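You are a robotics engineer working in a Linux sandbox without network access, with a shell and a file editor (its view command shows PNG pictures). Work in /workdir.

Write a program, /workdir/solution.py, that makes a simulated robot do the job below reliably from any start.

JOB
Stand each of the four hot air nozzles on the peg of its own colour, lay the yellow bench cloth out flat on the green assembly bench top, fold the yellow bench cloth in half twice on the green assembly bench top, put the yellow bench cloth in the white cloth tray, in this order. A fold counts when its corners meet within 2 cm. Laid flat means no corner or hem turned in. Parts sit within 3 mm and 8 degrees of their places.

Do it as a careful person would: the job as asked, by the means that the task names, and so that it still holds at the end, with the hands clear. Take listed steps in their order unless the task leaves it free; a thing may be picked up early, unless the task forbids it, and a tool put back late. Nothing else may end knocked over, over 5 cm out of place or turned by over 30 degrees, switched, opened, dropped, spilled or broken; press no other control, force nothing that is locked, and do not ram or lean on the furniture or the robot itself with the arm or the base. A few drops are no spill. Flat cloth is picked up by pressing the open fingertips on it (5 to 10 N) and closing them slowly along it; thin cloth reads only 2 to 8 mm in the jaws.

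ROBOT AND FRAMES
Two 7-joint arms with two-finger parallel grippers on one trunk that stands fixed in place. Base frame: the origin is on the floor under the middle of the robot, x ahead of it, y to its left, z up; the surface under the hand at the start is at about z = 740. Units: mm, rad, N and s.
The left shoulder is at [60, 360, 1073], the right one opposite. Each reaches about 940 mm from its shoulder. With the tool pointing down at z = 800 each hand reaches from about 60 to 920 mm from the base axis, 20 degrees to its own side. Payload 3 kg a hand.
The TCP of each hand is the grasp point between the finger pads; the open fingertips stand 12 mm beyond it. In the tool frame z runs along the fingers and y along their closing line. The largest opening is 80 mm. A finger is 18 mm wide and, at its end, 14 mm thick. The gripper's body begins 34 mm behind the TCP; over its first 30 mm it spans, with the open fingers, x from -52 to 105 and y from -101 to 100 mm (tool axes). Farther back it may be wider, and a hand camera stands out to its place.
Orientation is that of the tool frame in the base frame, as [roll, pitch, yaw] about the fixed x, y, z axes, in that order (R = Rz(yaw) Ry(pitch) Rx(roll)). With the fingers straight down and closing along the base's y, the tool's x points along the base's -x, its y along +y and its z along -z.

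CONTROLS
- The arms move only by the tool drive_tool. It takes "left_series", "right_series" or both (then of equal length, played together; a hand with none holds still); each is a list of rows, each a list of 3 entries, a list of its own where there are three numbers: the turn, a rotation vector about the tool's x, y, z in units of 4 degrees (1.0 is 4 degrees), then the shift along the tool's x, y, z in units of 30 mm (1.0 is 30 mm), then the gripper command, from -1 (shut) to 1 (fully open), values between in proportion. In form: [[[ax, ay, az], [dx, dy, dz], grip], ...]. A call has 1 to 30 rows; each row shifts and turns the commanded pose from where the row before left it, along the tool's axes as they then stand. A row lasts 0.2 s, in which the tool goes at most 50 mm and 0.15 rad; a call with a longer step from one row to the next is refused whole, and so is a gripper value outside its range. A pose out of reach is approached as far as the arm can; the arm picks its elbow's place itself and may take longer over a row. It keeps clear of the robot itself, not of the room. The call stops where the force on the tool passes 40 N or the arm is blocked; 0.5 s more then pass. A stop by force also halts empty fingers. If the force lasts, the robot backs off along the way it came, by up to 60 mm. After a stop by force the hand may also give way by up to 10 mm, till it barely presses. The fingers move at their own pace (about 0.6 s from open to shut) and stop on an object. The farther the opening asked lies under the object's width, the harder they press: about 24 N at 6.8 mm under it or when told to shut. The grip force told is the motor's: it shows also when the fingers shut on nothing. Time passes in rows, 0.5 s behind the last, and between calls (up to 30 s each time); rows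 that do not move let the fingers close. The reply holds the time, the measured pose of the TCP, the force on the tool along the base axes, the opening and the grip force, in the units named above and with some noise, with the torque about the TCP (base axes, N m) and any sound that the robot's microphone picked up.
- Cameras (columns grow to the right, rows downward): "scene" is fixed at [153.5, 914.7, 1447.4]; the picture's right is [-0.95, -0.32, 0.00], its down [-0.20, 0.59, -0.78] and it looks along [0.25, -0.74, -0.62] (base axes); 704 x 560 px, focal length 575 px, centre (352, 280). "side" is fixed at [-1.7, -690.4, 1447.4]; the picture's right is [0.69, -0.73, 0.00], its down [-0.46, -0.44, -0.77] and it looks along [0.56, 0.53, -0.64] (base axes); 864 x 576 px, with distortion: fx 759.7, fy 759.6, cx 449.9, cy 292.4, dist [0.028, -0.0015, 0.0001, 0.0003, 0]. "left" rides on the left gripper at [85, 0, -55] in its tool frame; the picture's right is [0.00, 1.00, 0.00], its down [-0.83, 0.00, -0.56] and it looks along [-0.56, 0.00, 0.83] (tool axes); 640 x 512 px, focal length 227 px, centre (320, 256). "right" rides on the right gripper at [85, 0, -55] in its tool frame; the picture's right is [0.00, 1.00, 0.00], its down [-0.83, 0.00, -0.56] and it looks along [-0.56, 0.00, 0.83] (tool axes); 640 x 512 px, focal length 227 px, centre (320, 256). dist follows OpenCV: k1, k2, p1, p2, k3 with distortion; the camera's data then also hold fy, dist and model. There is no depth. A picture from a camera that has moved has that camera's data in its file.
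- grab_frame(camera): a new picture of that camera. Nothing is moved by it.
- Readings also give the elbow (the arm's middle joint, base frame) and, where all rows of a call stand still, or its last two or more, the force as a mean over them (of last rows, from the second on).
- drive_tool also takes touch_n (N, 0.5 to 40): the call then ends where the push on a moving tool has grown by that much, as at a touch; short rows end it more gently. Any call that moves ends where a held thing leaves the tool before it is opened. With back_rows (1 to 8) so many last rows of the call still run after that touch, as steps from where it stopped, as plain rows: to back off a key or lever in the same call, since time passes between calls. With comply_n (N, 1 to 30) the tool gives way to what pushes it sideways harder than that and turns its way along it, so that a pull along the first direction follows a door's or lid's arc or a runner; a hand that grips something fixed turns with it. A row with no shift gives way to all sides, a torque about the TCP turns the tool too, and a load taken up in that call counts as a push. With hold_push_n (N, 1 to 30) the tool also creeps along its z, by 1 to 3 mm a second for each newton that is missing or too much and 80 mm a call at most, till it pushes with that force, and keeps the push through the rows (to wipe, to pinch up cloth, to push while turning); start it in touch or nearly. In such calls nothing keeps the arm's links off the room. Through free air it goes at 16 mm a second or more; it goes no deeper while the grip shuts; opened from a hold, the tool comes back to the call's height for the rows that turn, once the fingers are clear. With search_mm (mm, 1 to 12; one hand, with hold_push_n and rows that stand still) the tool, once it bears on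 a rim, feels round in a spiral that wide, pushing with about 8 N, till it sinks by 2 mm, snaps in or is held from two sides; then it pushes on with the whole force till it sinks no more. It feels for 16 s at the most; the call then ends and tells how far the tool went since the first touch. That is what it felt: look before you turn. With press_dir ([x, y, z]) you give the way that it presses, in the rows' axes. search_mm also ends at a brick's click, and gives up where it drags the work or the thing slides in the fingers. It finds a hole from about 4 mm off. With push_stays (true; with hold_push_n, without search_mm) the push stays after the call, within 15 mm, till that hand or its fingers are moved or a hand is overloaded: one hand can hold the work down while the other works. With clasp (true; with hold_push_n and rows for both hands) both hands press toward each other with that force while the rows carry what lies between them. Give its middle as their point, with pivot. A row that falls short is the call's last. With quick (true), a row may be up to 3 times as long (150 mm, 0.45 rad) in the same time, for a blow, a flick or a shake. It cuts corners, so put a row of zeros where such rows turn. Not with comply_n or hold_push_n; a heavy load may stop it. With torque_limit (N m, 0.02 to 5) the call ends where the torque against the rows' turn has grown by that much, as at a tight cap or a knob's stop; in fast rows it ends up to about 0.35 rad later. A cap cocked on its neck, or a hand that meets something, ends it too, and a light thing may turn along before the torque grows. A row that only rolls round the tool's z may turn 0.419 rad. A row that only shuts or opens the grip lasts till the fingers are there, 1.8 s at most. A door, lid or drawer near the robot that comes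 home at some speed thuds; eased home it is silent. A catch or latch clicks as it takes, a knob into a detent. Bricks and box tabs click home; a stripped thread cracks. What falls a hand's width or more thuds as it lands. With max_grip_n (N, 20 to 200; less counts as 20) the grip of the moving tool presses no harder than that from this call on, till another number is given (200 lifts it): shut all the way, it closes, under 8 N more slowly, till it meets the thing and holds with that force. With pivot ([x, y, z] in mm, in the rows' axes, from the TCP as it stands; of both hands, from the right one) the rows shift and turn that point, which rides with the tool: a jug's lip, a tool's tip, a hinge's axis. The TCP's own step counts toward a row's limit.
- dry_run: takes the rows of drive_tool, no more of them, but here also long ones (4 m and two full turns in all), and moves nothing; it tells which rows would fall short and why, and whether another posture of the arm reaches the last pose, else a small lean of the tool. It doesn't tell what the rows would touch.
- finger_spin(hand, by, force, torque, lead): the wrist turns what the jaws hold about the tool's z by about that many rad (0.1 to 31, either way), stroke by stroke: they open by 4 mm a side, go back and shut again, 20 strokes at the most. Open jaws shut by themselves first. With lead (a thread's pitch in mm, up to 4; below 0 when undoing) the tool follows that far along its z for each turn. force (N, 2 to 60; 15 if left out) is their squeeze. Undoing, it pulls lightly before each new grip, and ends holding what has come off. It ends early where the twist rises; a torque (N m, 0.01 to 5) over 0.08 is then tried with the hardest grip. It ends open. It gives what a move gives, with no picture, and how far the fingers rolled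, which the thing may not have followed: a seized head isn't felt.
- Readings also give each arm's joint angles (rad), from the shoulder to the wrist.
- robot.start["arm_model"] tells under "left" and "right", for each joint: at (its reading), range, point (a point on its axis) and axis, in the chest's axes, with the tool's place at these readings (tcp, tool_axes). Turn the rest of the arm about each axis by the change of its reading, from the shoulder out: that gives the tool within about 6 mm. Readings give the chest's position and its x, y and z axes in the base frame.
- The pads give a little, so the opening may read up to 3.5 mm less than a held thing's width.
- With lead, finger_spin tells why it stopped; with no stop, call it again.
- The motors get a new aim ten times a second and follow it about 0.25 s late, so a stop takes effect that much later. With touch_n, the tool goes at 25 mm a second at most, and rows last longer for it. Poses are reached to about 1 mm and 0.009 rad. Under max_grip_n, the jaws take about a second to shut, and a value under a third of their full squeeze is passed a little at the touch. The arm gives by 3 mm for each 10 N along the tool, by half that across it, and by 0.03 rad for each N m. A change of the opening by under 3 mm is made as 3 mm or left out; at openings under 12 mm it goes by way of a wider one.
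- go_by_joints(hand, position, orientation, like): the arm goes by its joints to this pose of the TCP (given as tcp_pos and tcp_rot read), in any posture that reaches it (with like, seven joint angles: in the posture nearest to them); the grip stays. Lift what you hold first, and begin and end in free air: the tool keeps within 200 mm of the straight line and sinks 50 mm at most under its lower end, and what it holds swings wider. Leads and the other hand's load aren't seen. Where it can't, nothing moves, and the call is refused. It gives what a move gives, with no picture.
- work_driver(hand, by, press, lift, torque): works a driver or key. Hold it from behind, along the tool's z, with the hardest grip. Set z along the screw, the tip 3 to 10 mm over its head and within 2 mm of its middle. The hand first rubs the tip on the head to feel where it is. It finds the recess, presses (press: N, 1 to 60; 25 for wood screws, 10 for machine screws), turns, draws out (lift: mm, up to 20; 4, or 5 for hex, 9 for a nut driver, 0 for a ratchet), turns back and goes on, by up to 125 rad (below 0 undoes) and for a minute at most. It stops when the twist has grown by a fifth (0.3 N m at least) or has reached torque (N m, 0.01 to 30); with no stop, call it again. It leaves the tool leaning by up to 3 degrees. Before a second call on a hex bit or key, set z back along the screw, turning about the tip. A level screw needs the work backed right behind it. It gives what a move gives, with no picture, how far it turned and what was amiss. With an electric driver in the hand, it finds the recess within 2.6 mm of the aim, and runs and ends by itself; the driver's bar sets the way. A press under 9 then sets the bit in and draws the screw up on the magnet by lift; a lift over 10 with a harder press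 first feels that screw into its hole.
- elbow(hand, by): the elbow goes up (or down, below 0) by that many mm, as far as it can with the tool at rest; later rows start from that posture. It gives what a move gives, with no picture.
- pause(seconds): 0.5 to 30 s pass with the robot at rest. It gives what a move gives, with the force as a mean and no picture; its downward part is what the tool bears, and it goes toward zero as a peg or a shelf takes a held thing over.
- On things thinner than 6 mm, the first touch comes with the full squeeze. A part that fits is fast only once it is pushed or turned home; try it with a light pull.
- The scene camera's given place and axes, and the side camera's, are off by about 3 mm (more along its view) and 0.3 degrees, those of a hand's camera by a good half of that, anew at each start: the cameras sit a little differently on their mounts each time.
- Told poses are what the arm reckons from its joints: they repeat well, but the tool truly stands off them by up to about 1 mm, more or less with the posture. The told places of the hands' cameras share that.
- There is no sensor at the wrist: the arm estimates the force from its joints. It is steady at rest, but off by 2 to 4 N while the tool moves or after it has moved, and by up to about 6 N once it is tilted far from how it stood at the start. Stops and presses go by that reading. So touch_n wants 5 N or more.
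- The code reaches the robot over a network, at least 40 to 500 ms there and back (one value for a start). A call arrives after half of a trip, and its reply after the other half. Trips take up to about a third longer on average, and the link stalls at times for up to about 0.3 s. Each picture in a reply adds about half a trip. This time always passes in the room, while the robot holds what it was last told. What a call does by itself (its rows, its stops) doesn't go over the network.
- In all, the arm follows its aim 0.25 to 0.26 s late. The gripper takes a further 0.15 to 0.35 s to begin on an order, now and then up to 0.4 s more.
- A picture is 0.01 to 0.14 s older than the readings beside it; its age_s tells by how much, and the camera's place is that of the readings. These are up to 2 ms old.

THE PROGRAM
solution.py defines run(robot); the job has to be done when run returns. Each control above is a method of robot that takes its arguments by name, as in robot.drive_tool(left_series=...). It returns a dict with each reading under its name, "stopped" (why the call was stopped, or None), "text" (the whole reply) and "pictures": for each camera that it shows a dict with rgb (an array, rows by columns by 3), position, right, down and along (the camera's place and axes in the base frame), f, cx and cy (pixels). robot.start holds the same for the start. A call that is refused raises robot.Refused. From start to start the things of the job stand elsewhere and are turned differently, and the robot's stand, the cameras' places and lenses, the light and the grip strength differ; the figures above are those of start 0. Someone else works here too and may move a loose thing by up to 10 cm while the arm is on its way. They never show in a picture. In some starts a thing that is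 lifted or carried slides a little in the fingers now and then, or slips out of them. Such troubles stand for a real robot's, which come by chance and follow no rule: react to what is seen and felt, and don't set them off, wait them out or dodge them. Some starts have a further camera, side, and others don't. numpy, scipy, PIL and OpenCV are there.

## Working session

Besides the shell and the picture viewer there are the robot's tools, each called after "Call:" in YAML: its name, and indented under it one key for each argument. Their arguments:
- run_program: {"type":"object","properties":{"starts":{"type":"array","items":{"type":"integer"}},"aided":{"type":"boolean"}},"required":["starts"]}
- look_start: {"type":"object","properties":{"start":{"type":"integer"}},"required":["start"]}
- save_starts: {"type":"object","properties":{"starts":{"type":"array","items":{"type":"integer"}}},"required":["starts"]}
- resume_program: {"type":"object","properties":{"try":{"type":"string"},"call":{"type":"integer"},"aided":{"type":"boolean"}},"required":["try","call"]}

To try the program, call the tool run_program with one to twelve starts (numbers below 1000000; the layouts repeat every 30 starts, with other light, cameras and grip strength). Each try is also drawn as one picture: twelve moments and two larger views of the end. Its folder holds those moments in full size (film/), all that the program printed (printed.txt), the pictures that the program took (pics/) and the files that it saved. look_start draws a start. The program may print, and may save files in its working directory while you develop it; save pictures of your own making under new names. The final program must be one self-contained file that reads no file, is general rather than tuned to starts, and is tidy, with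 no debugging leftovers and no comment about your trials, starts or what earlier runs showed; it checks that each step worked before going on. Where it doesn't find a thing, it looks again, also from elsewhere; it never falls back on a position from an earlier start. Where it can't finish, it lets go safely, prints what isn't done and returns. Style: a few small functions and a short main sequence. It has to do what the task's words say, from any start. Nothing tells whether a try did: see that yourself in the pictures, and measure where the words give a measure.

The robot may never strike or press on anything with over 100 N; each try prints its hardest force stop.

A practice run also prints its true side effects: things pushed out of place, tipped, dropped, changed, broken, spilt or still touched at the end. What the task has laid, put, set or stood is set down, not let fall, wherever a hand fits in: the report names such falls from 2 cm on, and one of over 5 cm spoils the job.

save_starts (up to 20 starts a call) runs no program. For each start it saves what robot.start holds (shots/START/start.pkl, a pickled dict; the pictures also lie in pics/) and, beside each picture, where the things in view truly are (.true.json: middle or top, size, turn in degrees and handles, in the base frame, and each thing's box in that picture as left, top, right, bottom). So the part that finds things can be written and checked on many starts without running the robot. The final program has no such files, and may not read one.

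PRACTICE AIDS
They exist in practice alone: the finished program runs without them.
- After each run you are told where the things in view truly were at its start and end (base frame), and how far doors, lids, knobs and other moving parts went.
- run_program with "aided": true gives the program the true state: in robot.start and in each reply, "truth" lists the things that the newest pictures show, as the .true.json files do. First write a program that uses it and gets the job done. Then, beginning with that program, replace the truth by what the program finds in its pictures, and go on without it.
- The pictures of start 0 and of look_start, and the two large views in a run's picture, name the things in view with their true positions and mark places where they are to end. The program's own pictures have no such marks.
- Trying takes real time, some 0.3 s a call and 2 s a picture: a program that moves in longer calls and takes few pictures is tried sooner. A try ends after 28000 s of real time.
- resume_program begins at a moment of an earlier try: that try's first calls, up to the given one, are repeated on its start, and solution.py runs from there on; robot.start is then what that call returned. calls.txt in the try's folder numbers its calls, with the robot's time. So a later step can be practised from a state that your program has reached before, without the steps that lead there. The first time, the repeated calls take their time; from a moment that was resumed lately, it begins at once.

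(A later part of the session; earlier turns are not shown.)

```bash
cd /workdir; cat src/e_cloth_do.py; cat src/f_main.py
```

```text
# ---------------------------------------------------------------- handling cloth

OTHER = {"left": "right", "right": "left"}
OUTWARD = {"left": -90.0, "right": 90.0}
TOUCH_Z = BENCH_Z + 12
SIDE_INSET, HEM_INSET, LONG_SPAN = 14.0, 29.0, 340.0
ONE_LAYER, FULL_RIDGE, TWO_LAYERS = 0.7, 1.8, 3.3
HEM_BITE, HEM_PULL, HEM_BACK = 5.0, 9.0, 32.0


class Grip(NamedTuple):
    """Where a hand pinches, how it slides as it closes, and the least opening that shows a catch."""
    pose: Pose
    slide: np.ndarray
    least: float = ONE_LAYER


class Lane(NamedTuple):
    """The free strip of bench between the panel and the tray, and balls for what stands beside it."""
    near: float
    y: float
    tray: Tray
    balls: np.ndarray

    def point(self, x, y=0.0, z=BENCH_Z):
        return vec(self.near + x, self.y + y, z)

    def allows(self, hand, pose):
        """Whether the hand reaches this grip, with nothing but cloth under it or between its fingers."""
        in_reach = 280 < length((pose.p - SHOULDER[hand])[:2]) < 797
        return in_reach and all(clearance(pose.but(jaw=jaw), self.balls) > 3 for jaw in (pose.jaw, 0))

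    def fit(self, grips):
        """The grips, tilted where a camera has to clear something, or None if one of them cannot be taken."""
        fitted = {hand: grip._replace(pose=grip.pose.but(tilt=tilt)) for hand, grip in grips.items()
                  for tilt in grip.pose.tilt - vec(20, 10, 0) if self.allows(hand, grip.pose.but(tilt=tilt))}
        return fitted if len(fitted) == len(grips) else None


def look_down(rig, hand, place):
    rig.travel(hand, Pose(place, OUTWARD[hand], -8))
    return rig.look(hand)


def park(rig, hand):
    place = vec(470, 520 * SIDE[hand], 1000)
    if length(rig.aim[hand].p - place) > 10:
        rig.travel(hand, Pose(place, OUTWARD[hand]))


def find_tray(rig, near):
    """The tray and a view of it, looking from further places if need be."""
    for shift in ((0, 0, 0), (0, -150, 40), (0, 130, 40), (150, 0, 40), (-130, 0, 40)):
        view = look_down(rig, "left", at_height(near, 1100) + shift)
        if tray := fit_tray(view):
            return tray, view
    raise Trouble("the tray was not found")


def find_lane(rig, site):
    tray, view = find_tray(rig, site.panel.point(0, 680))
    green = view.sample(view.bench.astype(np.float32), MAP[:, ::10]).mean(1)
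    front = MAP[np.argmax(green > 0.5 * green.max()), 0, 0]
    racked = [Nozzle(colour, site.rack.peg(colour), UP) for colour in TUBE_RADIUS]
    balls = np.r_[obstacles(site, racked), [(*(place - 7 * UP), 7) for place in tray.rim(-3)]]
    return Lane(max(front + 15, 350), (site.panel.point(0, 110)[1] + tray.rim()[:, 1].min()) / 2, tray, balls)


def find_cloth(rig, lane):
    """The cloth as seen from above its middle, looking from further places if need be."""
    park(rig, "right")
    for x, y in ((210, 0), (210, 280), (100, -180), (380, 100)):
        if patch := cloth_patch(look_down(rig, "left", lane.point(x, y, 1100))):
            centred = length((patch.middle - lane.point(x, y))[:2]) < 140
            return patch if centred else cloth_patch(look_down(rig, "left", at_height(patch.middle, 1100))) or patch
    raise Trouble("the cloth was not found")


def ridge_grip(hand, place, direction, jaw=40):
    """A grip that raises a ridge in the cloth, running this way from the place."""
    return Grip(Pose(at_height(place, TOUCH_Z), wrap(bearing(direction), OUTWARD[hand]), jaw=jaw), 2 * direction)


def corner_grip(hand, corner, along, inside):
    """A grip just inside a corner that raises a ridge along one of its hems; the cloth lies on the inside's side of that."""
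    inward = np.cross(UP, along) * np.sign(np.cross(along, inside)[2])
    return ridge_grip(hand, corner + HEM_INSET * inward + SIDE_INSET * along, along)


def hem_grips(patch, corners):
    """Grips on both corners of a hem. On a long one, both cameras face the robot."""
    grips = {hand: corner_grip(hand, corner, unit(at_height(corners[OTHER[hand]] - corner, 0)), patch.middle - corner)
             for hand, corner in corners.items()}
    if length(corners["left"] - corners["right"]) < LONG_SPAN:
        return grips
    return {hand: grip._replace(pose=grip.pose.but(yaw=wrap(grip.pose.yaw, 0, 180))) for hand, grip in grips.items()}


def tip_grips(hand, patch, index):
    """The grips that suit a tip of the outline: along a hem if it is a square corner, else straight into the cloth."""
    tip, legs = patch.outline[index], patch.legs(index)
    inward = unit(patch.cells[np.linalg.norm(patch.cells - tip, axis=1) < 55].mean(0) - tip)
    square = abs(legs[0] @ legs[1]) < 0.35
    grips = [corner_grip(hand, tip - inward, leg, inward) for leg in legs if square]
    return sorted(grips, key=lambda grip: abs(grip.pose.yaw)) + [ridge_grip(hand, tip + 30 * inward, inward, 44)]


def hold(rig, paths):
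    """Moves hands that hold the cloth, and tells if one of them has lost it or was held up."""
    rig.move(paths)
    for hand, poses in paths.items():
        if not rig.holds(hand) or length(rig.measured(hand).p - poses[-1].p) > 25:
            raise Slipped


def hover(rig, poses):
    """Brings the hands just over these poses, and aims on from where they truly are."""
    far = any(length((rig.aim[hand].p - pose.p)[:2]) > 60 for hand, pose in poses.items())
    rig.move({hand: [pose.at_height(z, step=45) for z in ((850, 780) if far else (780,))] for hand, pose in poses.items()})
    rig.aim |= {hand: rig.measured(hand) for hand in poses}
    if any(length((rig.aim[hand].p - pose.p)[:2]) > 8 for hand, pose in poses.items()):
        raise Slipped


def nip(rig, hand, grip):
    """Presses the open fingertips on the cloth and closes them along it; if they catch too little, again from wider apart."""
    for push, next_wider in ((7, 10), (7, 20), (10, 5), (5, 0)):
        pose = rig.aim[hand]
        rig.go(hand, *[pose] * 4, *(pose.moved(min(row / 4, 1) * grip.slide, jaw=0) for row in range(1, 6)), hold_push_n=push)
        if rig.opening(hand) > 6 or rig.aim[hand].jaw:
            rig.go(hand, *[rig.aim[hand].moved(3 * UP, jaw=0)] * 5)
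        if rig.opening(hand) > grip.least:
            return
        rig.go(hand, *[rig.aim[hand].moved(-grip.slide, jaw=grip.pose.jaw + next_wider)] * 3)
    raise Slipped


def pinch(rig, grips, lift=25):
    """Takes these grips, the right hand's first, and lifts what the hands have."""
    hover(rig, {hand: grip.pose for hand, grip in grips.items()})
    rig.move({hand: [grip.pose.at_height(760, step=8)] for hand, grip in grips.items()}, touch_n=12)
    for hand in sorted(grips, key=SIDE.get):
        nip(rig, hand, grips[hand])
    hold(rig, {hand: [rig.aim[hand].moved(lift * UP, step=13)] for hand in grips})
    rig.aim |= {hand: rig.measured(hand) for hand in grips}


def lift_off(pose, hand):
    return pose.moved(25 * UP, step=13), eased(Pose(pose.p + 100 * UP, pose.yaw, jaw=pose.jaw), hand)


def release(rig, hands, shift=np.zeros(3), jaw=40):
    """Opens the hands while they shift, and takes them up."""
    opened = {hand: rig.aim[hand].moved(shift, jaw=jaw, step=8) for hand in hands}
    rig.move({hand: [pose, pose, pose.moved(shift / 4 + 40 * UP, step=15), eased(Pose(pose.p + 100 * UP, pose.yaw, jaw=jaw), hand)]
              for hand, pose in opened.items()})


def put_down(rig, lane):
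    """Lets go and takes the hands away; cloth that hangs from the last one is first lowered in the lane's middle."""
    for hand in sorted(HANDS, key=rig.holds):
        pose = rig.aim[hand]
        if rig.holds(hand) and not rig.holds(OTHER[hand]) and pose.p[2] > 810:
            places = at_height(pose.p, 1100), lane.point(200, 0, 1100), lane.point(200, 0, 790)
            rig.go(hand, *(eased(Pose(place, pose.yaw, jaw=0), hand) for place in places))
        release(rig, [hand])
        park(rig, hand)


def hand_line(rig):
    """The middle, length and turn of the line from the right hand to the left."""
    left, right = rig.aim["left"].p, rig.aim["right"].p
    return (left + right) / 2, length((left - right)[:2]), wrap(bearing(left - right) - 90)


def carry_line(rig, span, places, end_turn=0.0, step=40):
    """Carries the cloth in both hands, this far apart, through places of their middle; it turns on the first leg.

    A hand that is held high on the other arm's side leans clear of that arm."""
    middle, _, turn = hand_line(rig)
    yaws = {hand: wrap(OUTWARD[hand], rig.aim[hand].yaw - turn, 180) if span > LONG_SPAN else OUTWARD[hand] for hand in HANDS}
    paths = {hand: [] for hand in HANDS}
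    for end in places:
        pieces = int(np.ceil(max(abs(end_turn - turn) / 20, length(end - middle) / 160, 1)))
        for share, hand in product(np.arange(1, pieces + 1) / pieces, HANDS):
            angle = turn + share * (end_turn - turn)
            place = middle + share * (end - middle) + SIDE[hand] * span / 2 * heading(angle + 90)
            lean = np.clip((-SIDE[hand] * place[1] - 50) / 4.5, 0, 40) * np.clip((place[2] - 800) / 120, 0, 1)
            paths[hand].append(eased(Pose(place, angle + yaws[hand], jaw=0, step=step), hand, lean))
        middle, turn = end, end_turn
    hold(rig, paths)


def stretch(rig, most):
    """Parts the hands until the cloth between them is taut, to this span at most, and returns the span to keep."""
    more = (most - hand_line(rig)[1]) / 2
    rig.move({hand: [rig.aim[hand].moved(vec(0, more * SIDE[hand], 0), step=6)] for hand in HANDS}, touch_n=5)
    return hand_line(rig)[1] - 8


def landing(end, ahead, hang, drag):
    """The way down for cloth that hangs so far: a curve to the end that keeps it taut and drags its tail."""
    shares = np.linspace(1, (end[2] - TOUCH_Z) / hang, 5)
    backs = (hang + drag) * (shares + shares ** 2) / 2
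    places = [at_height(end - (back - backs[-1] + 20) * ahead, TOUCH_Z + share * hang) for share, back in zip(shares, backs)]
    return [places[0] + 30 * UP - 8 * ahead, *places, end]


# ---------------------------------------------------------------- laying the cloth flat

def take_tip(rig, lane, patch, outwardness, hands):
    """Pinches the outermost tip that one of these hands can get at, and returns that hand."""
    for index in np.argsort(-outwardness)[::8]:
        index = patch.sharpest(index)
        for hand in sorted(hands, key=lambda hand: SIDE[hand] * (lane.y - patch.outline[index, 1])):
            if grips := next(filter(None, (lane.fit({hand: grip}) for grip in tip_grips(hand, patch, index))), None):
                if OTHER[hand] in hands:
                    park(rig, OTHER[hand])
                pinch(rig, grips)
                return hand
    raise Slipped


def trail(rig, lane, holder):
    """Hangs the cloth from one hand and trails it on the bench. Returns what lies there, and the way to its tail."""
    side = SIDE[holder]
    ahead = heading(38 * side)
    for end, hang, drag, least in ((lane.point(450, 230 * side, 900), 490, 160, 220), (lane.point(310, 120 * side, 850), 320, 90, 165)):
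        places = [lane.point(150, 0, 1050), *landing(end, ahead, hang, drag)]
        hold(rig, {holder: [eased(Pose(place, -140 * side, jaw=0), holder) for place in places]})
        patch = cloth_patch(look_down(rig, OTHER[holder], lane.point(170, -20 * side, 1040) - (490 - hang) * ahead / 2))
        if patch and (end - patch.extreme(-ahead)) @ ahead > least:
            return patch, -ahead
        park(rig, OTHER[holder])
    raise Slipped


def take_diagonal(rig, lane, patch, favoured):
    """Passes the cloth from hand to hand, each taking the corner farthest from the other, until they hold opposite ones."""
    offsets = patch.outline - patch.middle
    holder = take_tip(rig, lane, patch, np.linalg.norm(offsets, axis=1) + offsets @ favoured, HANDS)
    for least in (350, 330, 310, 290):
        patch, tailwards = trail(rig, lane, holder)
        taker = take_tip(rig, lane, patch, patch.outline @ tailwards, [OTHER[holder]])
        if hand_line(rig)[1] > least:
            return
        rig.go(holder, eased(Pose(at_height(rig.aim[holder].p, 785) - (30, 55 * SIDE[holder], 0), rig.aim[holder].yaw, jaw=0), holder))
        release(rig, [holder])
        park(rig, holder)
        holder = taker
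    raise Slipped


def take_short_hem(rig, lane):
    """Lays the cloth down doubled along its held diagonal, and moves one hand to the corner next to the other's."""
    mover, keeper = HANDS if lane.y > 0 else HANDS[::-1]
    rig.move({hand: [eased(Pose(lane.point(330, 170 * SIDE[hand], 1050), OUTWARD[hand], jaw=0), hand)] for hand in HANDS})
    carry_line(rig, stretch(rig, 460), landing(lane.point(70, 0, 795), heading(180), 250, 45))
    rig.go(mover, rig.aim[mover].but(p=lane.point(70, 175 * SIDE[mover], 770)))
    release(rig, [mover])
    patch = cloth_patch(look_down(rig, mover, lane.point(230, 60 * SIDE[mover], 1060)))
    if not patch:
        raise Slipped
    corners = {mover: patch.extreme(heading(27 * SIDE[keeper])), keeper: rig.aim[keeper].p}
    grips = lane.fit({mover: hem_grips(patch, corners)[mover]})
    if not grips:
        raise Slipped
    pinch(rig, grips)


def best_hem(lane, patch, last):
    """Grips on the neatest side that the hands can take, rather not one parallel to the last, and its bearing."""
    for flaw, direction, right, left in sorted(patch.sides(), key=lambda side: side[0] + 25 * ((side[1] - last) % 180 == 0)):
        if flaw < 60 and abs(patch.box.turn) < 40 and (grips := lane.fit(hem_grips(patch, {"left": left, "right": right}))):
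            return grips, direction
    return None


def spread(rig, lane, direction, slack=False):
    """Lifts the cloth by its held hem and draws it out this way along the lane, the other face up."""
    middle, span, turn = hand_line(rig)
    ahead, end_turn = heading(direction), direction if direction % 180 else 0
    hang, span = (CLOTH_SHORT if direction % 180 else CLOTH_LONG) - HEM_INSET, np.clip(span, 200, 250) if slack else span + 3
    places = landing(lane.point(217, 0, 766) + ((hang - HEM_INSET) / 2 - 20) * ahead, ahead, hang, 25)
    carry_line(rig, span, [at_height(middle, 850)], turn)
    carry_line(rig, span, [places[0] + 40 * ahead - 20 * UP], end_turn)
    carry_line(rig, stretch(rig, 272) if slack else span, places, end_turn)
    release(rig, HANDS, 15 * ahead, 50)


def sweep_open(rig, lane, edge, way, depth, gap):
    """Skims shut fingertips out over the cloth; they catch a flap that lies on top, raise it and lay it down outside."""
    hand = "left" if edge[1] > lane.y else "right"
    profile = ((-depth - 28, 0), (4 - depth, 0), (14 - depth, 0.4), (6, 0.4), (depth, 0), (depth + 14, 0))
    for yaw in (45, 0, 90, -45, -90):
        path = [eased(Pose(edge + (out - 11) * way, -SIDE[hand] * yaw, jaw=0, step=8), hand).touching(BENCH_Z + gap + rise * depth)
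                for out, rise in profile]
        if all(clearance(pose, lane.balls) > 1 for pose in path):
            park(rig, OTHER[hand])
            hover(rig, {hand: path[0]})
            rig.go(hand, *path, *lift_off(path[-1], hand))
            return


def smooth(rig, lane, patch):
    """Draws one end outwards under shut fingertips that wipe out to its corners, which pulls out wrinkles."""
    end = int(patch.middle[0] < lane.near + 230)
    outward, aside = (2 * end - 1) * heading(patch.box.turn), heading(patch.box.turn + 90)
    paths = {}
    for hand, corner in zip(("right", "left"), patch.quad[end]):
        place = patch.edge(corner - 60 * outward - 36 * SIDE[hand] * aside, outward) - 12 * outward
        places = [place + out * outward + wide * SIDE[hand] * aside for out, wide in ((0, 0), (30, 3), (36, 46))]
        wipe = [eased(Pose(place, patch.box.turn + OUTWARD[hand], jaw=0, step=8), hand).touching(BENCH_Z) for place in places]
        paths[hand] = [wipe[0].moved(6 * UP), wipe[0].but(step=2), *wipe[1:], *lift_off(wipe[-1], hand)]
    hover(rig, {hand: path[0] for hand, path in paths.items()})
    rig.move(paths)


def open_flaps(rig, lane, held):
    """Opens the hem that was held; if little else is amiss, also the other flaps and the wrinkles. Returns the cloth."""
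    patch = find_cloth(rig, lane)
    for facing, least, gap in ((0.9, 0.0, 4), (-1.1, 0.87, 3)):
        flaps = sorted((flap for flap in patch.flaps() if flap[1] @ heading(held) > facing), key=lambda flap: -lane.y * flap[0][1])
        if patch.share > least and 0 < len(flaps) < 7:
            for flap in flaps[:None if patch.share > 0.8 else 1]:
                sweep_open(rig, lane, *flap, gap)
            patch = find_cloth(rig, lane)
    if patch.share > 0.92 and not patch.is_flat() and not any(patch.ears()):
        smooth(rig, lane, patch)
        patch = find_cloth(rig, lane)
    return patch


def lay_flat(rig, lane, patch):
    """Spreads the cloth by one side after another until it lies flat; a heap has to yield a short hem first."""
    held, spreads = 180, 0
    for attempt in range(24):
        if patch.is_flat() and lane.fit(middle_grips(patch)):
            return patch
        try:
            if spreads < 5 and patch.share > 0.55 and (hem := best_hem(lane, patch, held)):
                held, spreads = wrap(hem[1] + 180), spreads + 1
                pinch(rig, hem[0])
                spread(rig, lane, held)
            else:
                held, spreads = 180, 0
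                take_diagonal(rig, lane, patch, min(attempt, 1) * 0.3 * heading(137 * attempt))
                take_short_hem(rig, lane)
                spread(rig, lane, held, slack=True)
            patch = open_flaps(rig, lane, held)
        except Slipped:
            put_down(rig, lane)
            patch = find_cloth(rig, lane)
    raise Trouble("the cloth could not be laid flat")


# ---------------------------------------------------------------- folding and stowing

def middle_grips(patch, inset=17):
    """Grips on the middles of the two long sides."""
    right, left = patch.quad.mean(0)
    across = unit(left - right)
    return {hand: ridge_grip(hand, patch.edge((left + right) / 2, way) - inset * way, -way)._replace(least=FULL_RIDGE)
            for hand, way in (("left", across), ("right", -across))}


def double_grips(patch):
    return middle_grips(patch, 12)


def seen_edge(rig, place, inward):
    """Where the right hand's camera sees the cloth begin, on the line through this place."""
    view, depths = rig.look("right"), np.arange(-35, 40, 0.5)
    lines = at_height(place, BENCH_Z + 1.5) + depths[:, None, None] * inward + vec([-27], [27]) * np.cross(UP, inward)
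    covered = (view.sample(view.cloth.astype(np.float32), lines) > 0.5).all(1)
    if covered[0] or not covered.any():
        raise Slipped
    return place + depths[covered.argmax()] * inward


def take_lower_hem(rig, grips):
    """Takes the grips. Of the two loose hems a pinch mostly gets just the upper; that is drawn back to bare the lower."""
    pose, inward = grips["right"].pose, heading(grips["right"].pose.yaw)
    hover(rig, {hand: grip.pose for hand, grip in grips.items()})
    hem = seen_edge(rig, pose.p, inward)
    pinch(rig, {"right": Grip(pose.but(p=hem + 7 * inward), 2 * inward, FULL_RIDGE)}, 15)
    raised = rig.aim["right"]
    hold(rig, {"right": [raised.moved(HEM_BACK * inward, step=14)]})
    bared = seen_edge(rig, pose.p, inward)
    if length(bared - hem) > 16:
        hold(rig, {"right": [raised.moved(10 * UP, step=14)]})
        return pinch(rig, {"left": grips["left"]})
    lowered = rig.aim["right"].at_height(760, step=14)
    rig.go("right", lowered, *[lowered.but(jaw=26)] * 2, lowered.at_height(782, jaw=26))
    pinch(rig, grips | {"right": Grip(pose.but(p=bared + (HEM_BITE - 9) * inward), np.zeros(3), FULL_RIDGE)})


def slope_once(rig, slope=35):
    """Tips the hanging cloth towards the right hand and back, so that its loose outer layer slides into place."""
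    across = rig.aim["left"].p - rig.aim["right"].p
    run, rise, _ = heading(slope)
    shifts = {"left": (run - 1) / 2 * across + rise * length(across) * UP, "right": (1 - run) / 2 * across}
    hold(rig, {hand: [rig.aim[hand].moved(share * shift, step=25) for share in (1, 1, 1, 0)] for hand, shift in shifts.items()})


def crease_grip(patch, depth=22):
    """A grip on the middle of the second fold: one finger stays so deep on the cloth while the other turns its edge up."""
    out, jaw = heading(wrap(patch.box.turn + 90, 45, 180)), depth + 10
    place = at_height(patch.edge(patch.middle, out) - (depth - jaw / 2) * out, TOUCH_Z)
    return {"left": Grip(Pose(place, bearing(out) - 90, roll=-2, jaw=jaw), (2 - jaw / 2) * out, TWO_LAYERS)}


def stroke(rig, place, shift):
    """Draws the top layer along under the right hand's shut fingertips."""
    pose = Pose(at_height(place, 762), bearing(shift) + 180, jaw=0, step=8)
    pose = pose.but(yaw=wrap(pose.yaw, 90))
    hover(rig, {"right": pose})
    rig.go("right", pose, touch_n=8)
    rig.go("right", *[rig.aim["right"]] * 4, rig.aim["right"].moved(shift, step=4), hold_push_n=5)
    rig.go("right", *lift_off(rig.aim["right"], "right"))


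def fold_once(rig, lane, grips):
    """Lifts the cloth by its middle line until the halves hang together, and draws it down on its side."""
    pinch(rig, grips)
    middle, span, turn = hand_line(rig)
    places = landing(lane.point(137, 71, 764), heading(120), CLOTH_LONG / 2, 50)
    carry_line(rig, span + 3, [at_height(middle, places[0][2])], turn, 30)
    carry_line(rig, span + 3, places, -60, 30)
    release(rig, HANDS, 8 * heading(120))


def fold_again(rig, lane, grips):
    """Folds the doubled cloth across its first fold. A last draw to that side pulls the bottom layer smooth."""
    take_lower_hem(rig, grips)
    middle, span, turn = hand_line(rig)
    end = lane.point(280, 15, 765)
    places = [*landing(end - 14 * heading(30) - 25 * heading(120), heading(30), CLOTH_SHORT / 2, 50), end]
    carry_line(rig, span + HEM_PULL, [at_height(middle, 930)], turn, 30)
    slope_once(rig)
    carry_line(rig, span + HEM_PULL, places, 30, 30)
    release(rig, HANDS, 8 * heading(30))
    stroke(rig, end - 115 * heading(30) - (span / 2 - 40) * heading(120), 5 * heading(30) - 15 * heading(120))


def tow_path(start, tray, hitch=160):
    """The hand's poses that take the tail of the folded cloth along a smooth curve, and its front over the rim."""
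    end, ways = tray.point(0, 62, 768), vec(heading(start.yaw + 90), heading(tray.turn + 90))
    tails = vec(start.p, end) - hitch * ways
    curve = CubicHermiteSpline((0, 1), tails, length(tails[1] - tails[0]) * ways)
    for share in np.linspace(0, 1, 13)[1:]:
        way = unit(curve(share, 1))
        place = curve(share) + hitch * way
        z = np.interp((place - end) @ ways[1], (-255, -195, -90, 0), (775, 830, 830, end[2]))
        yield eased(Pose(at_height(place, z), wrap(bearing(way) - 90), jaw=0, step=25), "left")


def stow(rig, lane, grips):
    """Tows the folded cloth into the tray by its second fold."""
    tray, _ = find_tray(rig, lane.tray.point(0, 0, 0))
    pinch(rig, grips)
    hold(rig, {"left": list(tow_path(rig.aim["left"], tray))})
    release(rig, ["left"], jaw=26)


def put_cloth_away(rig, site):
    """Goes by what the cloth looks like: flat, it is folded and then stowed; after a mishap it is laid out anew."""
    lane = find_lane(rig, site)
    steps = ((middle_grips, fold_once), (double_grips, fold_again), (crease_grip, stow))
    folds = -1
    for _ in range(24):
        patch = find_cloth(rig, lane)
        if folds == 2 and patch.middle[1] > lane.y + 200:
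            lane = find_lane(rig, site)
            if lane.tray.holds(patch):
                return
        folds = next((count for count in (1, 2) if count <= folds + 1 and patch.is_folded(count)), 0)
        if not folds or not lane.fit(steps[folds][0](patch)):
            folds, patch = 0, lay_flat(rig, lane, patch)
        try:
            steps[folds][1](rig, lane, lane.fit(steps[folds][0](patch)))
        except Slipped:
            put_down(rig, lane)
    raise Trouble("the cloth could not be folded and put in the tray")


# ---------------------------------------------------------------- the job

def withdraw(rig):
    """Sets down anything still held, and takes the open hands up and aside."""
    for hand in HANDS:
        pose = rig.aim[hand] = rig.measured(hand)
        if rig.holds(hand):
            rig.go(hand, eased(Pose(at_height(pose.p, TOUCH_Z + 8), pose.yaw, jaw=0, step=10), hand), touch_n=7)
            release(rig, [hand])
        rig.go(hand, eased(Pose(at_height(rig.aim[hand].p, 980), pose.yaw), hand))


def run(robot):
    rig = Rig(robot)
    undone = ["standing the nozzles on their pegs", "folding the cloth and putting it in the tray"]
    try:
        rig.go("left", Pose(vec(520, 300, 1060), 0, -25))
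        site = rack_nozzles(rig, find_site(rig))
        undone.pop(0)
        put_cloth_away(rig, site)
        undone = ["the last check of the nozzles"]
        rack_nozzles(rig, site)
        print("The job is done.")
    except (Trouble, robot.Refused) as trouble:
        print(f"Not done: {'; '.join(undone)} ({trouble}).")
    withdraw(rig)
```

```bash
cd /workdir; cat src/a_rig.py; cat src/x39.py; cat src/x32.py; cat src/x21.py; cat src/x45.py; cat mk6.sh
```

```text
"""Stand four nozzles on their pegs, spread a cloth, fold it twice and put it in the tray.

Lengths are in mm and angles in degrees, in the robot's base frame.
"""
from contextlib import suppress
from functools import cached_property
from itertools import product
from typing import NamedTuple

import cv2
import numpy as np
from scipy import ndimage
from scipy.interpolate import CubicHermiteSpline
from scipy.optimize import least_squares
from scipy.spatial.transform import Rotation

BENCH_Z = 740.0
BENCH_TINT = np.array([-0.33, 0.0, -0.20], np.float32)
HANDS = ("left", "right")
SIDE = {"left": 1, "right": -1}
UP = np.array([0.0, 0.0, 1.0])


class Trouble(Exception):
    """A step could not be carried out."""


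class Slipped(Exception):
    """A grip missed or was lost; the step can be tried again."""


def vec(*values):
    return np.array(values, float)


def unit(v):
    return np.asarray(v, float) / max(np.linalg.norm(v), 1e-9)


def length(v):
    return float(np.linalg.norm(v))


def heading(angle):
    """The level unit vector at this angle from the x axis."""
    return vec(np.cos(np.radians(angle)), np.sin(np.radians(angle)), 0)


def bearing(v):
    return float(np.degrees(np.arctan2(v[1], v[0])))


def wrap(angle, middle=0.0, period=360.0):
    return (angle - middle + period / 2) % period - period / 2 + middle


def at_height(p, z):
    return vec(p[0], p[1], z)


# ---------------------------------------------------------------- moving

FINGERS_DOWN = np.diag([-1.0, 1.0, -1.0])
SHOULDER = {"left": vec(60, 360, 1073), "right": vec(60, -360, 1073)}


class Pose(NamedTuple):
    """A hand's aim. At yaw 0 its camera is on the robot's side; tilt lowers the camera."""
    p: np.ndarray
    yaw: float = 0.0
    tilt: float = 0.0
    roll: float = 0.0
    jaw: float = 80.0
    step: float = 45.0

    @property
    def axes(self):
        turn = Rotation.from_euler("ZYX", [self.yaw, -self.tilt, self.roll], degrees=True)
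        return turn.as_matrix() @ FINGERS_DOWN

    def but(self, **changes):
        return self._replace(**changes)

    def moved(self, shift, **changes):
        return self._replace(p=self.p + shift, **changes)

    def backed(self, distance, **changes):
        return self.moved(-distance * self.axes[:, 2], **changes)

    def at_height(self, z, **changes):
        return self._replace(p=at_height(self.p, z), **changes)

    def touching(self, z):
        """The pose at the height where the lowest edge of its fingertips is at z."""
        return self.at_height(z + abs(self.axes[2]) @ (9, self.jaw / 2 + 14, 12))

    def towards(self, other, share):
        return Pose(*(a + (b - a) * share for a, b in zip(self, other)))


def eased(pose, hand="right", least=0):
    """Leans a pose that the arm could not reach upright: inwards near its shoulder, outwards far from it."""
    out = pose.p - SHOULDER[hand]
    far, leans = length(out[:2]), np.radians(np.arange(60))
    wrist = np.hypot(far - 210 * np.sin(leans) - 88 * np.cos(leans), out[2] + 210 * np.cos(leans) - 88 * np.sin(leans))
    lean = max(least, np.argmax(wrist <= max(690, wrist.min()))) - np.clip((300 - far) / 3.5, 0, 25)
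    tilt, roll, _ = lean * heading(bearing(out) - pose.yaw)
    return pose.but(tilt=pose.tilt + tilt, roll=pose.roll + roll)


def rows_needed(start, end):
    turn = length([end.yaw - start.yaw, end.tilt - start.tilt, end.roll - start.roll])
    return int(np.ceil(max(length(end.p - start.p) / end.step, turn / min(7.5, end.step / 2), 1)))


def row_between(start, end):
    turn = Rotation.from_matrix(start.axes.T @ end.axes).as_rotvec(degrees=True)
    shift = start.axes.T @ (end.p - start.p)
    return [(turn / 4).tolist(), (shift / 30).tolist(), float(np.clip(end.jaw / 40 - 1, -1, 1))]


class Rig:
    """Moves the hands through lists of poses and keeps the latest readings."""

    def __init__(self, robot):
        self.robot = robot
        self.reading = robot.start
        self.aim = {hand: Pose(None) for hand in HANDS}
        self.mount = {hand: np.zeros(6) for hand in HANDS}
        for hand in HANDS:
            self.aim[hand] = self.measured(hand)

    def measured(self, hand):
        axes = Rotation.from_euler("xyz", self.reading[hand + "_tcp_rot"]).as_matrix()
        yaw, pitch, roll = Rotation.from_matrix(axes @ FINGERS_DOWN).as_euler("ZYX", degrees=True)
        aim = self.aim[hand]
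        return Pose(vec(*self.reading[hand + "_tcp_pos"]), wrap(yaw, aim.yaw), -pitch, roll, aim.jaw)

    def opening(self, hand):
        return self.reading[hand + "_opening"]

    def holds(self, hand):
        return self.aim[hand].jaw == 0 and self.opening(hand) > 0.7

    def track(self, paths):
        """Every hand's pose, row by row, from its present aim along its path."""
        track = {hand: [self.aim[hand]] for hand in paths}
        for leg in zip(*paths.values()):
            starts = [track[hand][-1] for hand in paths]
            count = max(map(rows_needed, starts, leg))
            for hand, start, end in zip(paths, starts, leg):
                track[hand] += [start.towards(end, (i + 1) / count) for i in range(count)]
        return track

    def move(self, paths, **options):
        """Follows the paths together. Returns why it ended early, or None."""
        track = self.track(paths)
        for first in range(0, len(next(iter(track.values()))) - 1, 30):
            part = {hand: poses[first:first + 31] for hand, poses in track.items()}
            series = {hand + "_series": list(map(row_between, poses, poses[1:])) for hand, poses in part.items()}
            self.reading = self.robot.drive_tool(**series, **options)
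            reason = self.reading["stopped"] or next((key for key in self.reading if "out of reach" in key), None)
            for hand, poses in part.items():
                self.aim[hand] = poses[-1].but(step=45.0)
                if reason or "hold_push_n" in options:
                    self.aim[hand] = self.measured(hand)
            if reason:
                return reason
        return None

    def go(self, hand, *poses, **options):
        return self.move({hand: poses}, **options)

    def travel(self, hand, pose):
        """Takes an empty hand to a pose in free air, and sets its elbow upright if that has drifted aside."""
        pose = eased(pose, hand)
        self.go(hand, pose)
        if abs(self.reading[hand + "_joint angles"][2]) > 0.5:
            swing = bearing(pose.p - SHOULDER[hand])
            shoulder, wrist = -SIDE[hand] * np.radians([swing, swing - pose.yaw])
            turn = Rotation.from_matrix(pose.axes).as_euler("xyz")
            with suppress(self.robot.Refused):
                self.reading = self.robot.go_by_joints(hand=hand, position=pose.p.tolist(), orientation=turn.tolist(),
                                                       like=[float(shoulder), 0, 0, 2.2, 0, 1, float(wrist)])
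                self.aim[hand] = pose

    def look(self, hand):
        return View(self.robot.grab_frame(camera=hand)["pictures"][hand], self.mount[hand])


# ---------------------------------------------------------------- seeing

def bench_green(logs):
    return (logs[..., 0] - logs[..., 1] < -0.15) & (logs[..., 2] - logs[..., 1] < -0.05)


class View:
    """A picture with its camera; mount corrects the camera's place and turn in its own axes."""

    def __init__(self, picture, mount=np.zeros(6)):
        self.picture = picture
        self.rgb = np.ascontiguousarray(picture["rgb"])
        axes = np.array([picture["right"], picture["down"], picture["along"]], float).T
        self.place = vec(*picture["position"]) + axes @ mount[:3]
        self.axes = axes @ Rotation.from_rotvec(mount[3:], degrees=True).as_matrix()
        self.focal = picture["f"]
        self.centre = vec(picture["cx"], picture["cy"]) - 0.5

    def pixel(self, points):
        local = (np.asarray(points, float) - self.place) @ self.axes
        return self.centre + self.focal * local[..., :2] / np.maximum(local[..., 2:], 1e-3)

    def ray(self, pixels):
        flat = (np.asarray(pixels, float) - self.centre) / self.focal
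        return np.concatenate([flat, np.ones_like(flat[..., :1])], -1) @ self.axes.T

    def on_level(self, pixels, z):
        rays = self.ray(pixels)
        return self.place + rays * (z - self.place[2]) / np.minimum(rays[..., 2:], -1e-6)

    @cached_property
    def logs(self):
        """Log red, green and blue, balanced so that the green bench top has its usual tint."""
        logs = np.log(cv2.GaussianBlur(self.rgb.astype(np.float32), (0, 0), 0.8) + 6)
        tints = (logs - logs[..., 1:2])[bench_green(logs)]
        return logs + BENCH_TINT - np.median(tints, 0) if len(tints) > 15000 else logs

    @cached_property
    def bench(self):
        return bench_green(self.logs)

    @cached_property
    def cues(self):
        """How strongly each pixel looks like each collar colour, or like metal, from -1 to 1."""
        red, green, blue = np.moveaxis(self.logs, -1, 0)
        coarse = np.clip(self.logs[::2, ::2] * 44, 0, 255).astype(np.uint8)
        ground = cv2.resize(cv2.medianBlur(coarse, 41), red.shape[::-1]) / np.float32(44)
        blue_bench = ndimage.maximum_filter(ground[..., 2] - ground[..., 0], 41) > 0.4
        yellow_hue = np.minimum(red - green + 0.1, green - red + 0.45)
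        green_hue = np.minimum(green - blue, green - red) - 0.2
        cues = {"red": np.minimum(red - green - 0.45, green - blue + 0.3),
                "yellow": np.minimum(green - blue - 0.6, 2 * yellow_hue) - 9 * ndimage.maximum_filter(self.cloth, 9),
                "green": 2 * np.minimum(green - (red + blue) / 2 - 0.36, green_hue),
                "blue": np.minimum(blue - red - np.where(blue_bench, 0.66, 0.4), blue - green - 0.1)}
        change = self.logs - ground
        strange = np.linalg.norm(change - 0.85 * change.mean(-1, keepdims=True), axis=-1)
        cues["metal"] = np.minimum(2.5 * (strange - 0.1), -np.max(list(cues.values()), 0))
        return {name: np.clip(cue / 0.15, -1, 1) for name, cue in cues.items()}

    @cached_property
    def cloth(self):
        """The pixels of the patches of cloth yellow that are larger than a nozzle or run out of the picture."""
        red, green, blue = np.moveaxis(self.logs, -1, 0)
        yellow = (green - blue > 0.42) & (red - green > -0.08) & (red - green < 0.5)
        core = ndimage.binary_opening(yellow, np.ones((3, 3)))
        _, patches, stats, middles = cv2.connectedComponentsWithStats(core.astype(np.uint8))
        left, top, width, _, pixels = stats.T
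        large = (self.area(middles, pixels, BENCH_Z + 15) > 1300) | (left == 0) | (top == 0) | (left + width == red.shape[1])
        sheen = (green - blue > 0.24) & (red - green > -0.08)
        return ndimage.binary_fill_holes(ndimage.binary_dilation(core & large[patches], iterations=4, mask=sheen & ~self.bench))

    def area(self, middles, pixels, z):
        """The area, square to the line of sight, of patches of so many pixels that lie at this height."""
        depths = (self.on_level(middles, z) - self.place) @ self.axes[:, 2]
        return pixels * (depths / self.focal) ** 2 / np.linalg.norm(self.ray(middles), axis=-1)

    def sample(self, image, points, outside=0.0):
        """The image's values where the points show; outside where the hand hides them."""
        columns, rows = np.moveaxis(self.pixel(points), -1, 0)
        values = ndimage.map_coordinates(image, [rows, columns], order=1, cval=outside)
        hidden = (rows > 430) | ((rows > 312) & (np.abs(columns - self.centre[0]) > 75))
        return np.where(hidden, outside, values)


def blobs(view, colour, z, least, most):
    """The middle pixels of the patches of a colour whose area, taken at this height, lies between the bounds."""
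    mask = ndimage.binary_opening(view.cues[colour] > -0.3, np.ones((3, 3)))
    _, _, stats, middles = cv2.connectedComponentsWithStats(mask.astype(np.uint8))
    areas = view.area(middles[1:], stats[1:, cv2.CC_STAT_AREA], z)
    return middles[1:][(areas > least) & (areas < most)]
def towfold(rig,lane,patch,inset=12,jaw=40,lj=40,push=10,lift=25,lead=6,v=5,jaws=(40,40,36.5,33,29,24,0,0),more=3,ahead=0):
    l=middle_grips(patch,12,ahead)['left'].pose.but(jaw=lj); r=middle_grips(patch,inset,ahead)['right'].pose.but(jaw=jaw); way=unit(l.p-r.p); t=bearing(way)-90; m=(l.p+r.p)/2
    s=lambda tag:snap(rig,tag,t,m)
    hover(rig,{'left':l,'right':r}); rig.move({'left':[l.at_height(760,step=8)],'right':[r.at_height(760,step=8)]},touch_n=12)
    rig.go('right',*[rig.aim['right']]*5,hold_push_n=push); shut(rig,'left'); 
    rig.go('left',rig.aim['left'].moved(lift*UP-lift**2/380*way,step=13)); s('left')
    a,b=rig.aim['left'],rig.aim['right']; n=len(jaws)-1
    rig.move({'left':[a.moved((v*min(i+1,n)+lead*min(1,(i+1)/2))*way) for i in range(n+1)],'right':[b.moved(v*min(i+1,n)*way,jaw=min(j,jaw)) for i,j in enumerate(jaws)]})
    print(rig.reading['left_force'],rig.reading['right_force'],hand_line(rig)[1]); s('got')
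    rig.go('right',rig.aim['right'].moved(lift*UP,step=13))
    return finish(rig,lane,t,more-lead)
AMONG=(3,)
def rel(tag,patch):
    c=np.array(SPY.truth['yellow bench cloth']['own_corners']); a=heading(wrap(patch.box.turn+90,45,180)); b=np.cross(UP,a)
    print(tag,np.round(patch.box),str(((c-at_height(c.mean(0),740))@np.array([a,b,UP]).T).round().astype(int).tolist()).replace(', ',','),meet())
def finish(rig,lane,t,more=3):
    s=lambda tag:snap(rig,tag,t,hand_line(rig)[0])
    hold(rig, {hand: [rig.aim[hand].moved(25 * UP, step=13)] for hand in HANDS}); rig.aim |= {hand: rig.measured(hand) for hand in HANDS}; rig.look('right')
    middle, span, turn = hand_line(rig)
    places = landing(lane.point(280, 15, 765), heading(30), 150, 50)
    carry_line(rig, span+more, [at_height(middle, places[0][2])], turn, 30); s('hung')
    carry_line(rig, span+more, places, 30, 30)
    release(rig, HANDS, 8 * heading(30)); patch=find_cloth(rig,lane); rel('fold2',patch); return patch
def shut(rig,hand,push=7):
    rig.go(hand,*[rig.aim[hand]]*4,*[rig.aim[hand].but(jaw=0)]*3,hold_push_n=push)
def fold3(rig,lane,patch,mode='drag',first=14,back=16,second=3,tilt=0,push=7,jaw=36,more=3,pj=36):
    l=middle_grips(patch,12,0)['left']; e=middle_grips(patch,0,0)['right'].pose; way=unit(l.pose.p-e.p); t=bearing(way)-90; m=(l.pose.p+e.p)/2
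    s=lambda tag:snap(rig,tag,t,m); r=e.moved(first*way,jaw=pj)
    hover(rig,{'left':l.pose,'right':r}); s('at'); rig.move({'left':[l.pose.at_height(760,step=8)],'right':[r.at_height(760,step=8)]},touch_n=12)
    if mode=='drag':
        p=rig.aim['right']; rig.go('right',*[p]*4,p.moved(back*way,step=4),hold_push_n=5); ups=[rig.aim['right'].at_height(766)]
    else:
        shut(rig,'right'); print('first',rig.opening('right')); p=r.at_height(759,jaw=0,step=5); ups=[p,p.moved(back*way),*[p.moved(back*way,jaw=jaw)]*2]
    g=e.moved(second*way,jaw=jaw,tilt=tilt,step=8).at_height(762+tilt/8)
    rig.go('right',*ups,g,g); s('peeled')
    shut(rig,'right',push); s('got'); shut(rig,'left')
    return finish(rig,lane,t,more)
def experiment(rig,lane,patch):
    f,w=V[variant()]; print(f.__name__,w); f(rig,lane,patch,**w)
LANES={16:(374.,19.4,Tray(593.1,367.8,-14.1)),19:(372.,51.3,Tray(647.5,414.6,6.4)),3:(371.,48.3,Tray(594.5,396.4,-1.7)),12:(374.,29,Tray(658.8,393,17.7)),7:(372.,32.5,Tray(597.9,387.9,-11.6)),10:(350.,-75.2,Tray(469,276.1,-13.8)),20:(371.,20.2,Tray(555.6,372,16.2)),22:(350.,-62.5,Tray(525.6,291.4,-7.3)),4:(373.,34.5,Tray(584,384.5,8))}
def show(rig,lane):
    patch=find_cloth(rig,lane); print(np.round(patch.box),len(patch.cells),meet())
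    return patch
def snap(rig,tag,turn,m,cam='right'):
    rig.robot.grab_frame(camera=cam); c=np.array(SPY.truth['yellow bench cloth']['own_corners'])
    print(tag,str(((c-at_height(m,740))@vec(heading(turn),heading(turn+90),UP).T).round().astype(int).tolist()).replace(', ',','),rig.opening('left'),rig.opening('right'))
def variant():
    import os
    for k in range(99):
        try: os.mkdir(f'/workdir/lock/{START}_{k}'); return k
        except FileExistsError: pass
def run(robot):
    global START
    spy=Spy(robot); spy.cloth_on=True; rig=Rig(spy); patch=cloth_patch(View(robot.start['pictures']['left']))
    START=min(AMONG,key=lambda s:abs(LANES[s][1]-4-patch.middle[1])); lane=Lane(*LANES[START],np.array([[0,0,-999,1.]]))
    try: experiment(rig,lane,patch)
    except Exception: log(traceback.format_exc()); print(traceback.format_exc()[-300:])
def real(rig,lane,patch,**k):
    globals().update(k); G=double_grips(patch); l,r=G['left'].pose.p,G['right'].pose.p; t=bearing(l-r)-90; m=(l+r)/2
    def wrapf(n):
        f=globals()[n]
        def g(*a,**k):
            r=f(*a,**k)
            if n=='seen_edge': print('edge',((r-a[1])@a[2]).round(1),end=' ')
            else: snap(rig,n[:5],t,m)
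            return r
        globals()[n]=g
    def stroke2(rig,place,shift,_f=stroke):
        snap(rig,'landed',30,lane.point(280,15)-150*heading(30)-105*heading(120)); _f(rig,place,shift)
    globals()['stroke']=stroke2
    for n in ('seen_edge','take_lower_hem','slope_once'): wrapf(n)
    fold_again(rig,lane,G); patch=find_cloth(rig,lane); rel('fold2',patch); snap(rig,'end',30,lane.point(280,15)-150*heading(30)-105*heading(120),'left'); print(patch.is_folded(2))
#!/bin/sh
# mk6.sh "x7 x14 x15" "extra"
cd /workdir; cat src/[a-h]_*.py src/dbg.py > solution.py; for x in $1; do cat src/$x.py >> solution.py; done; printf "%b\n" "$2" >> solution.py; python3 -m py_compile solution.py; date
```

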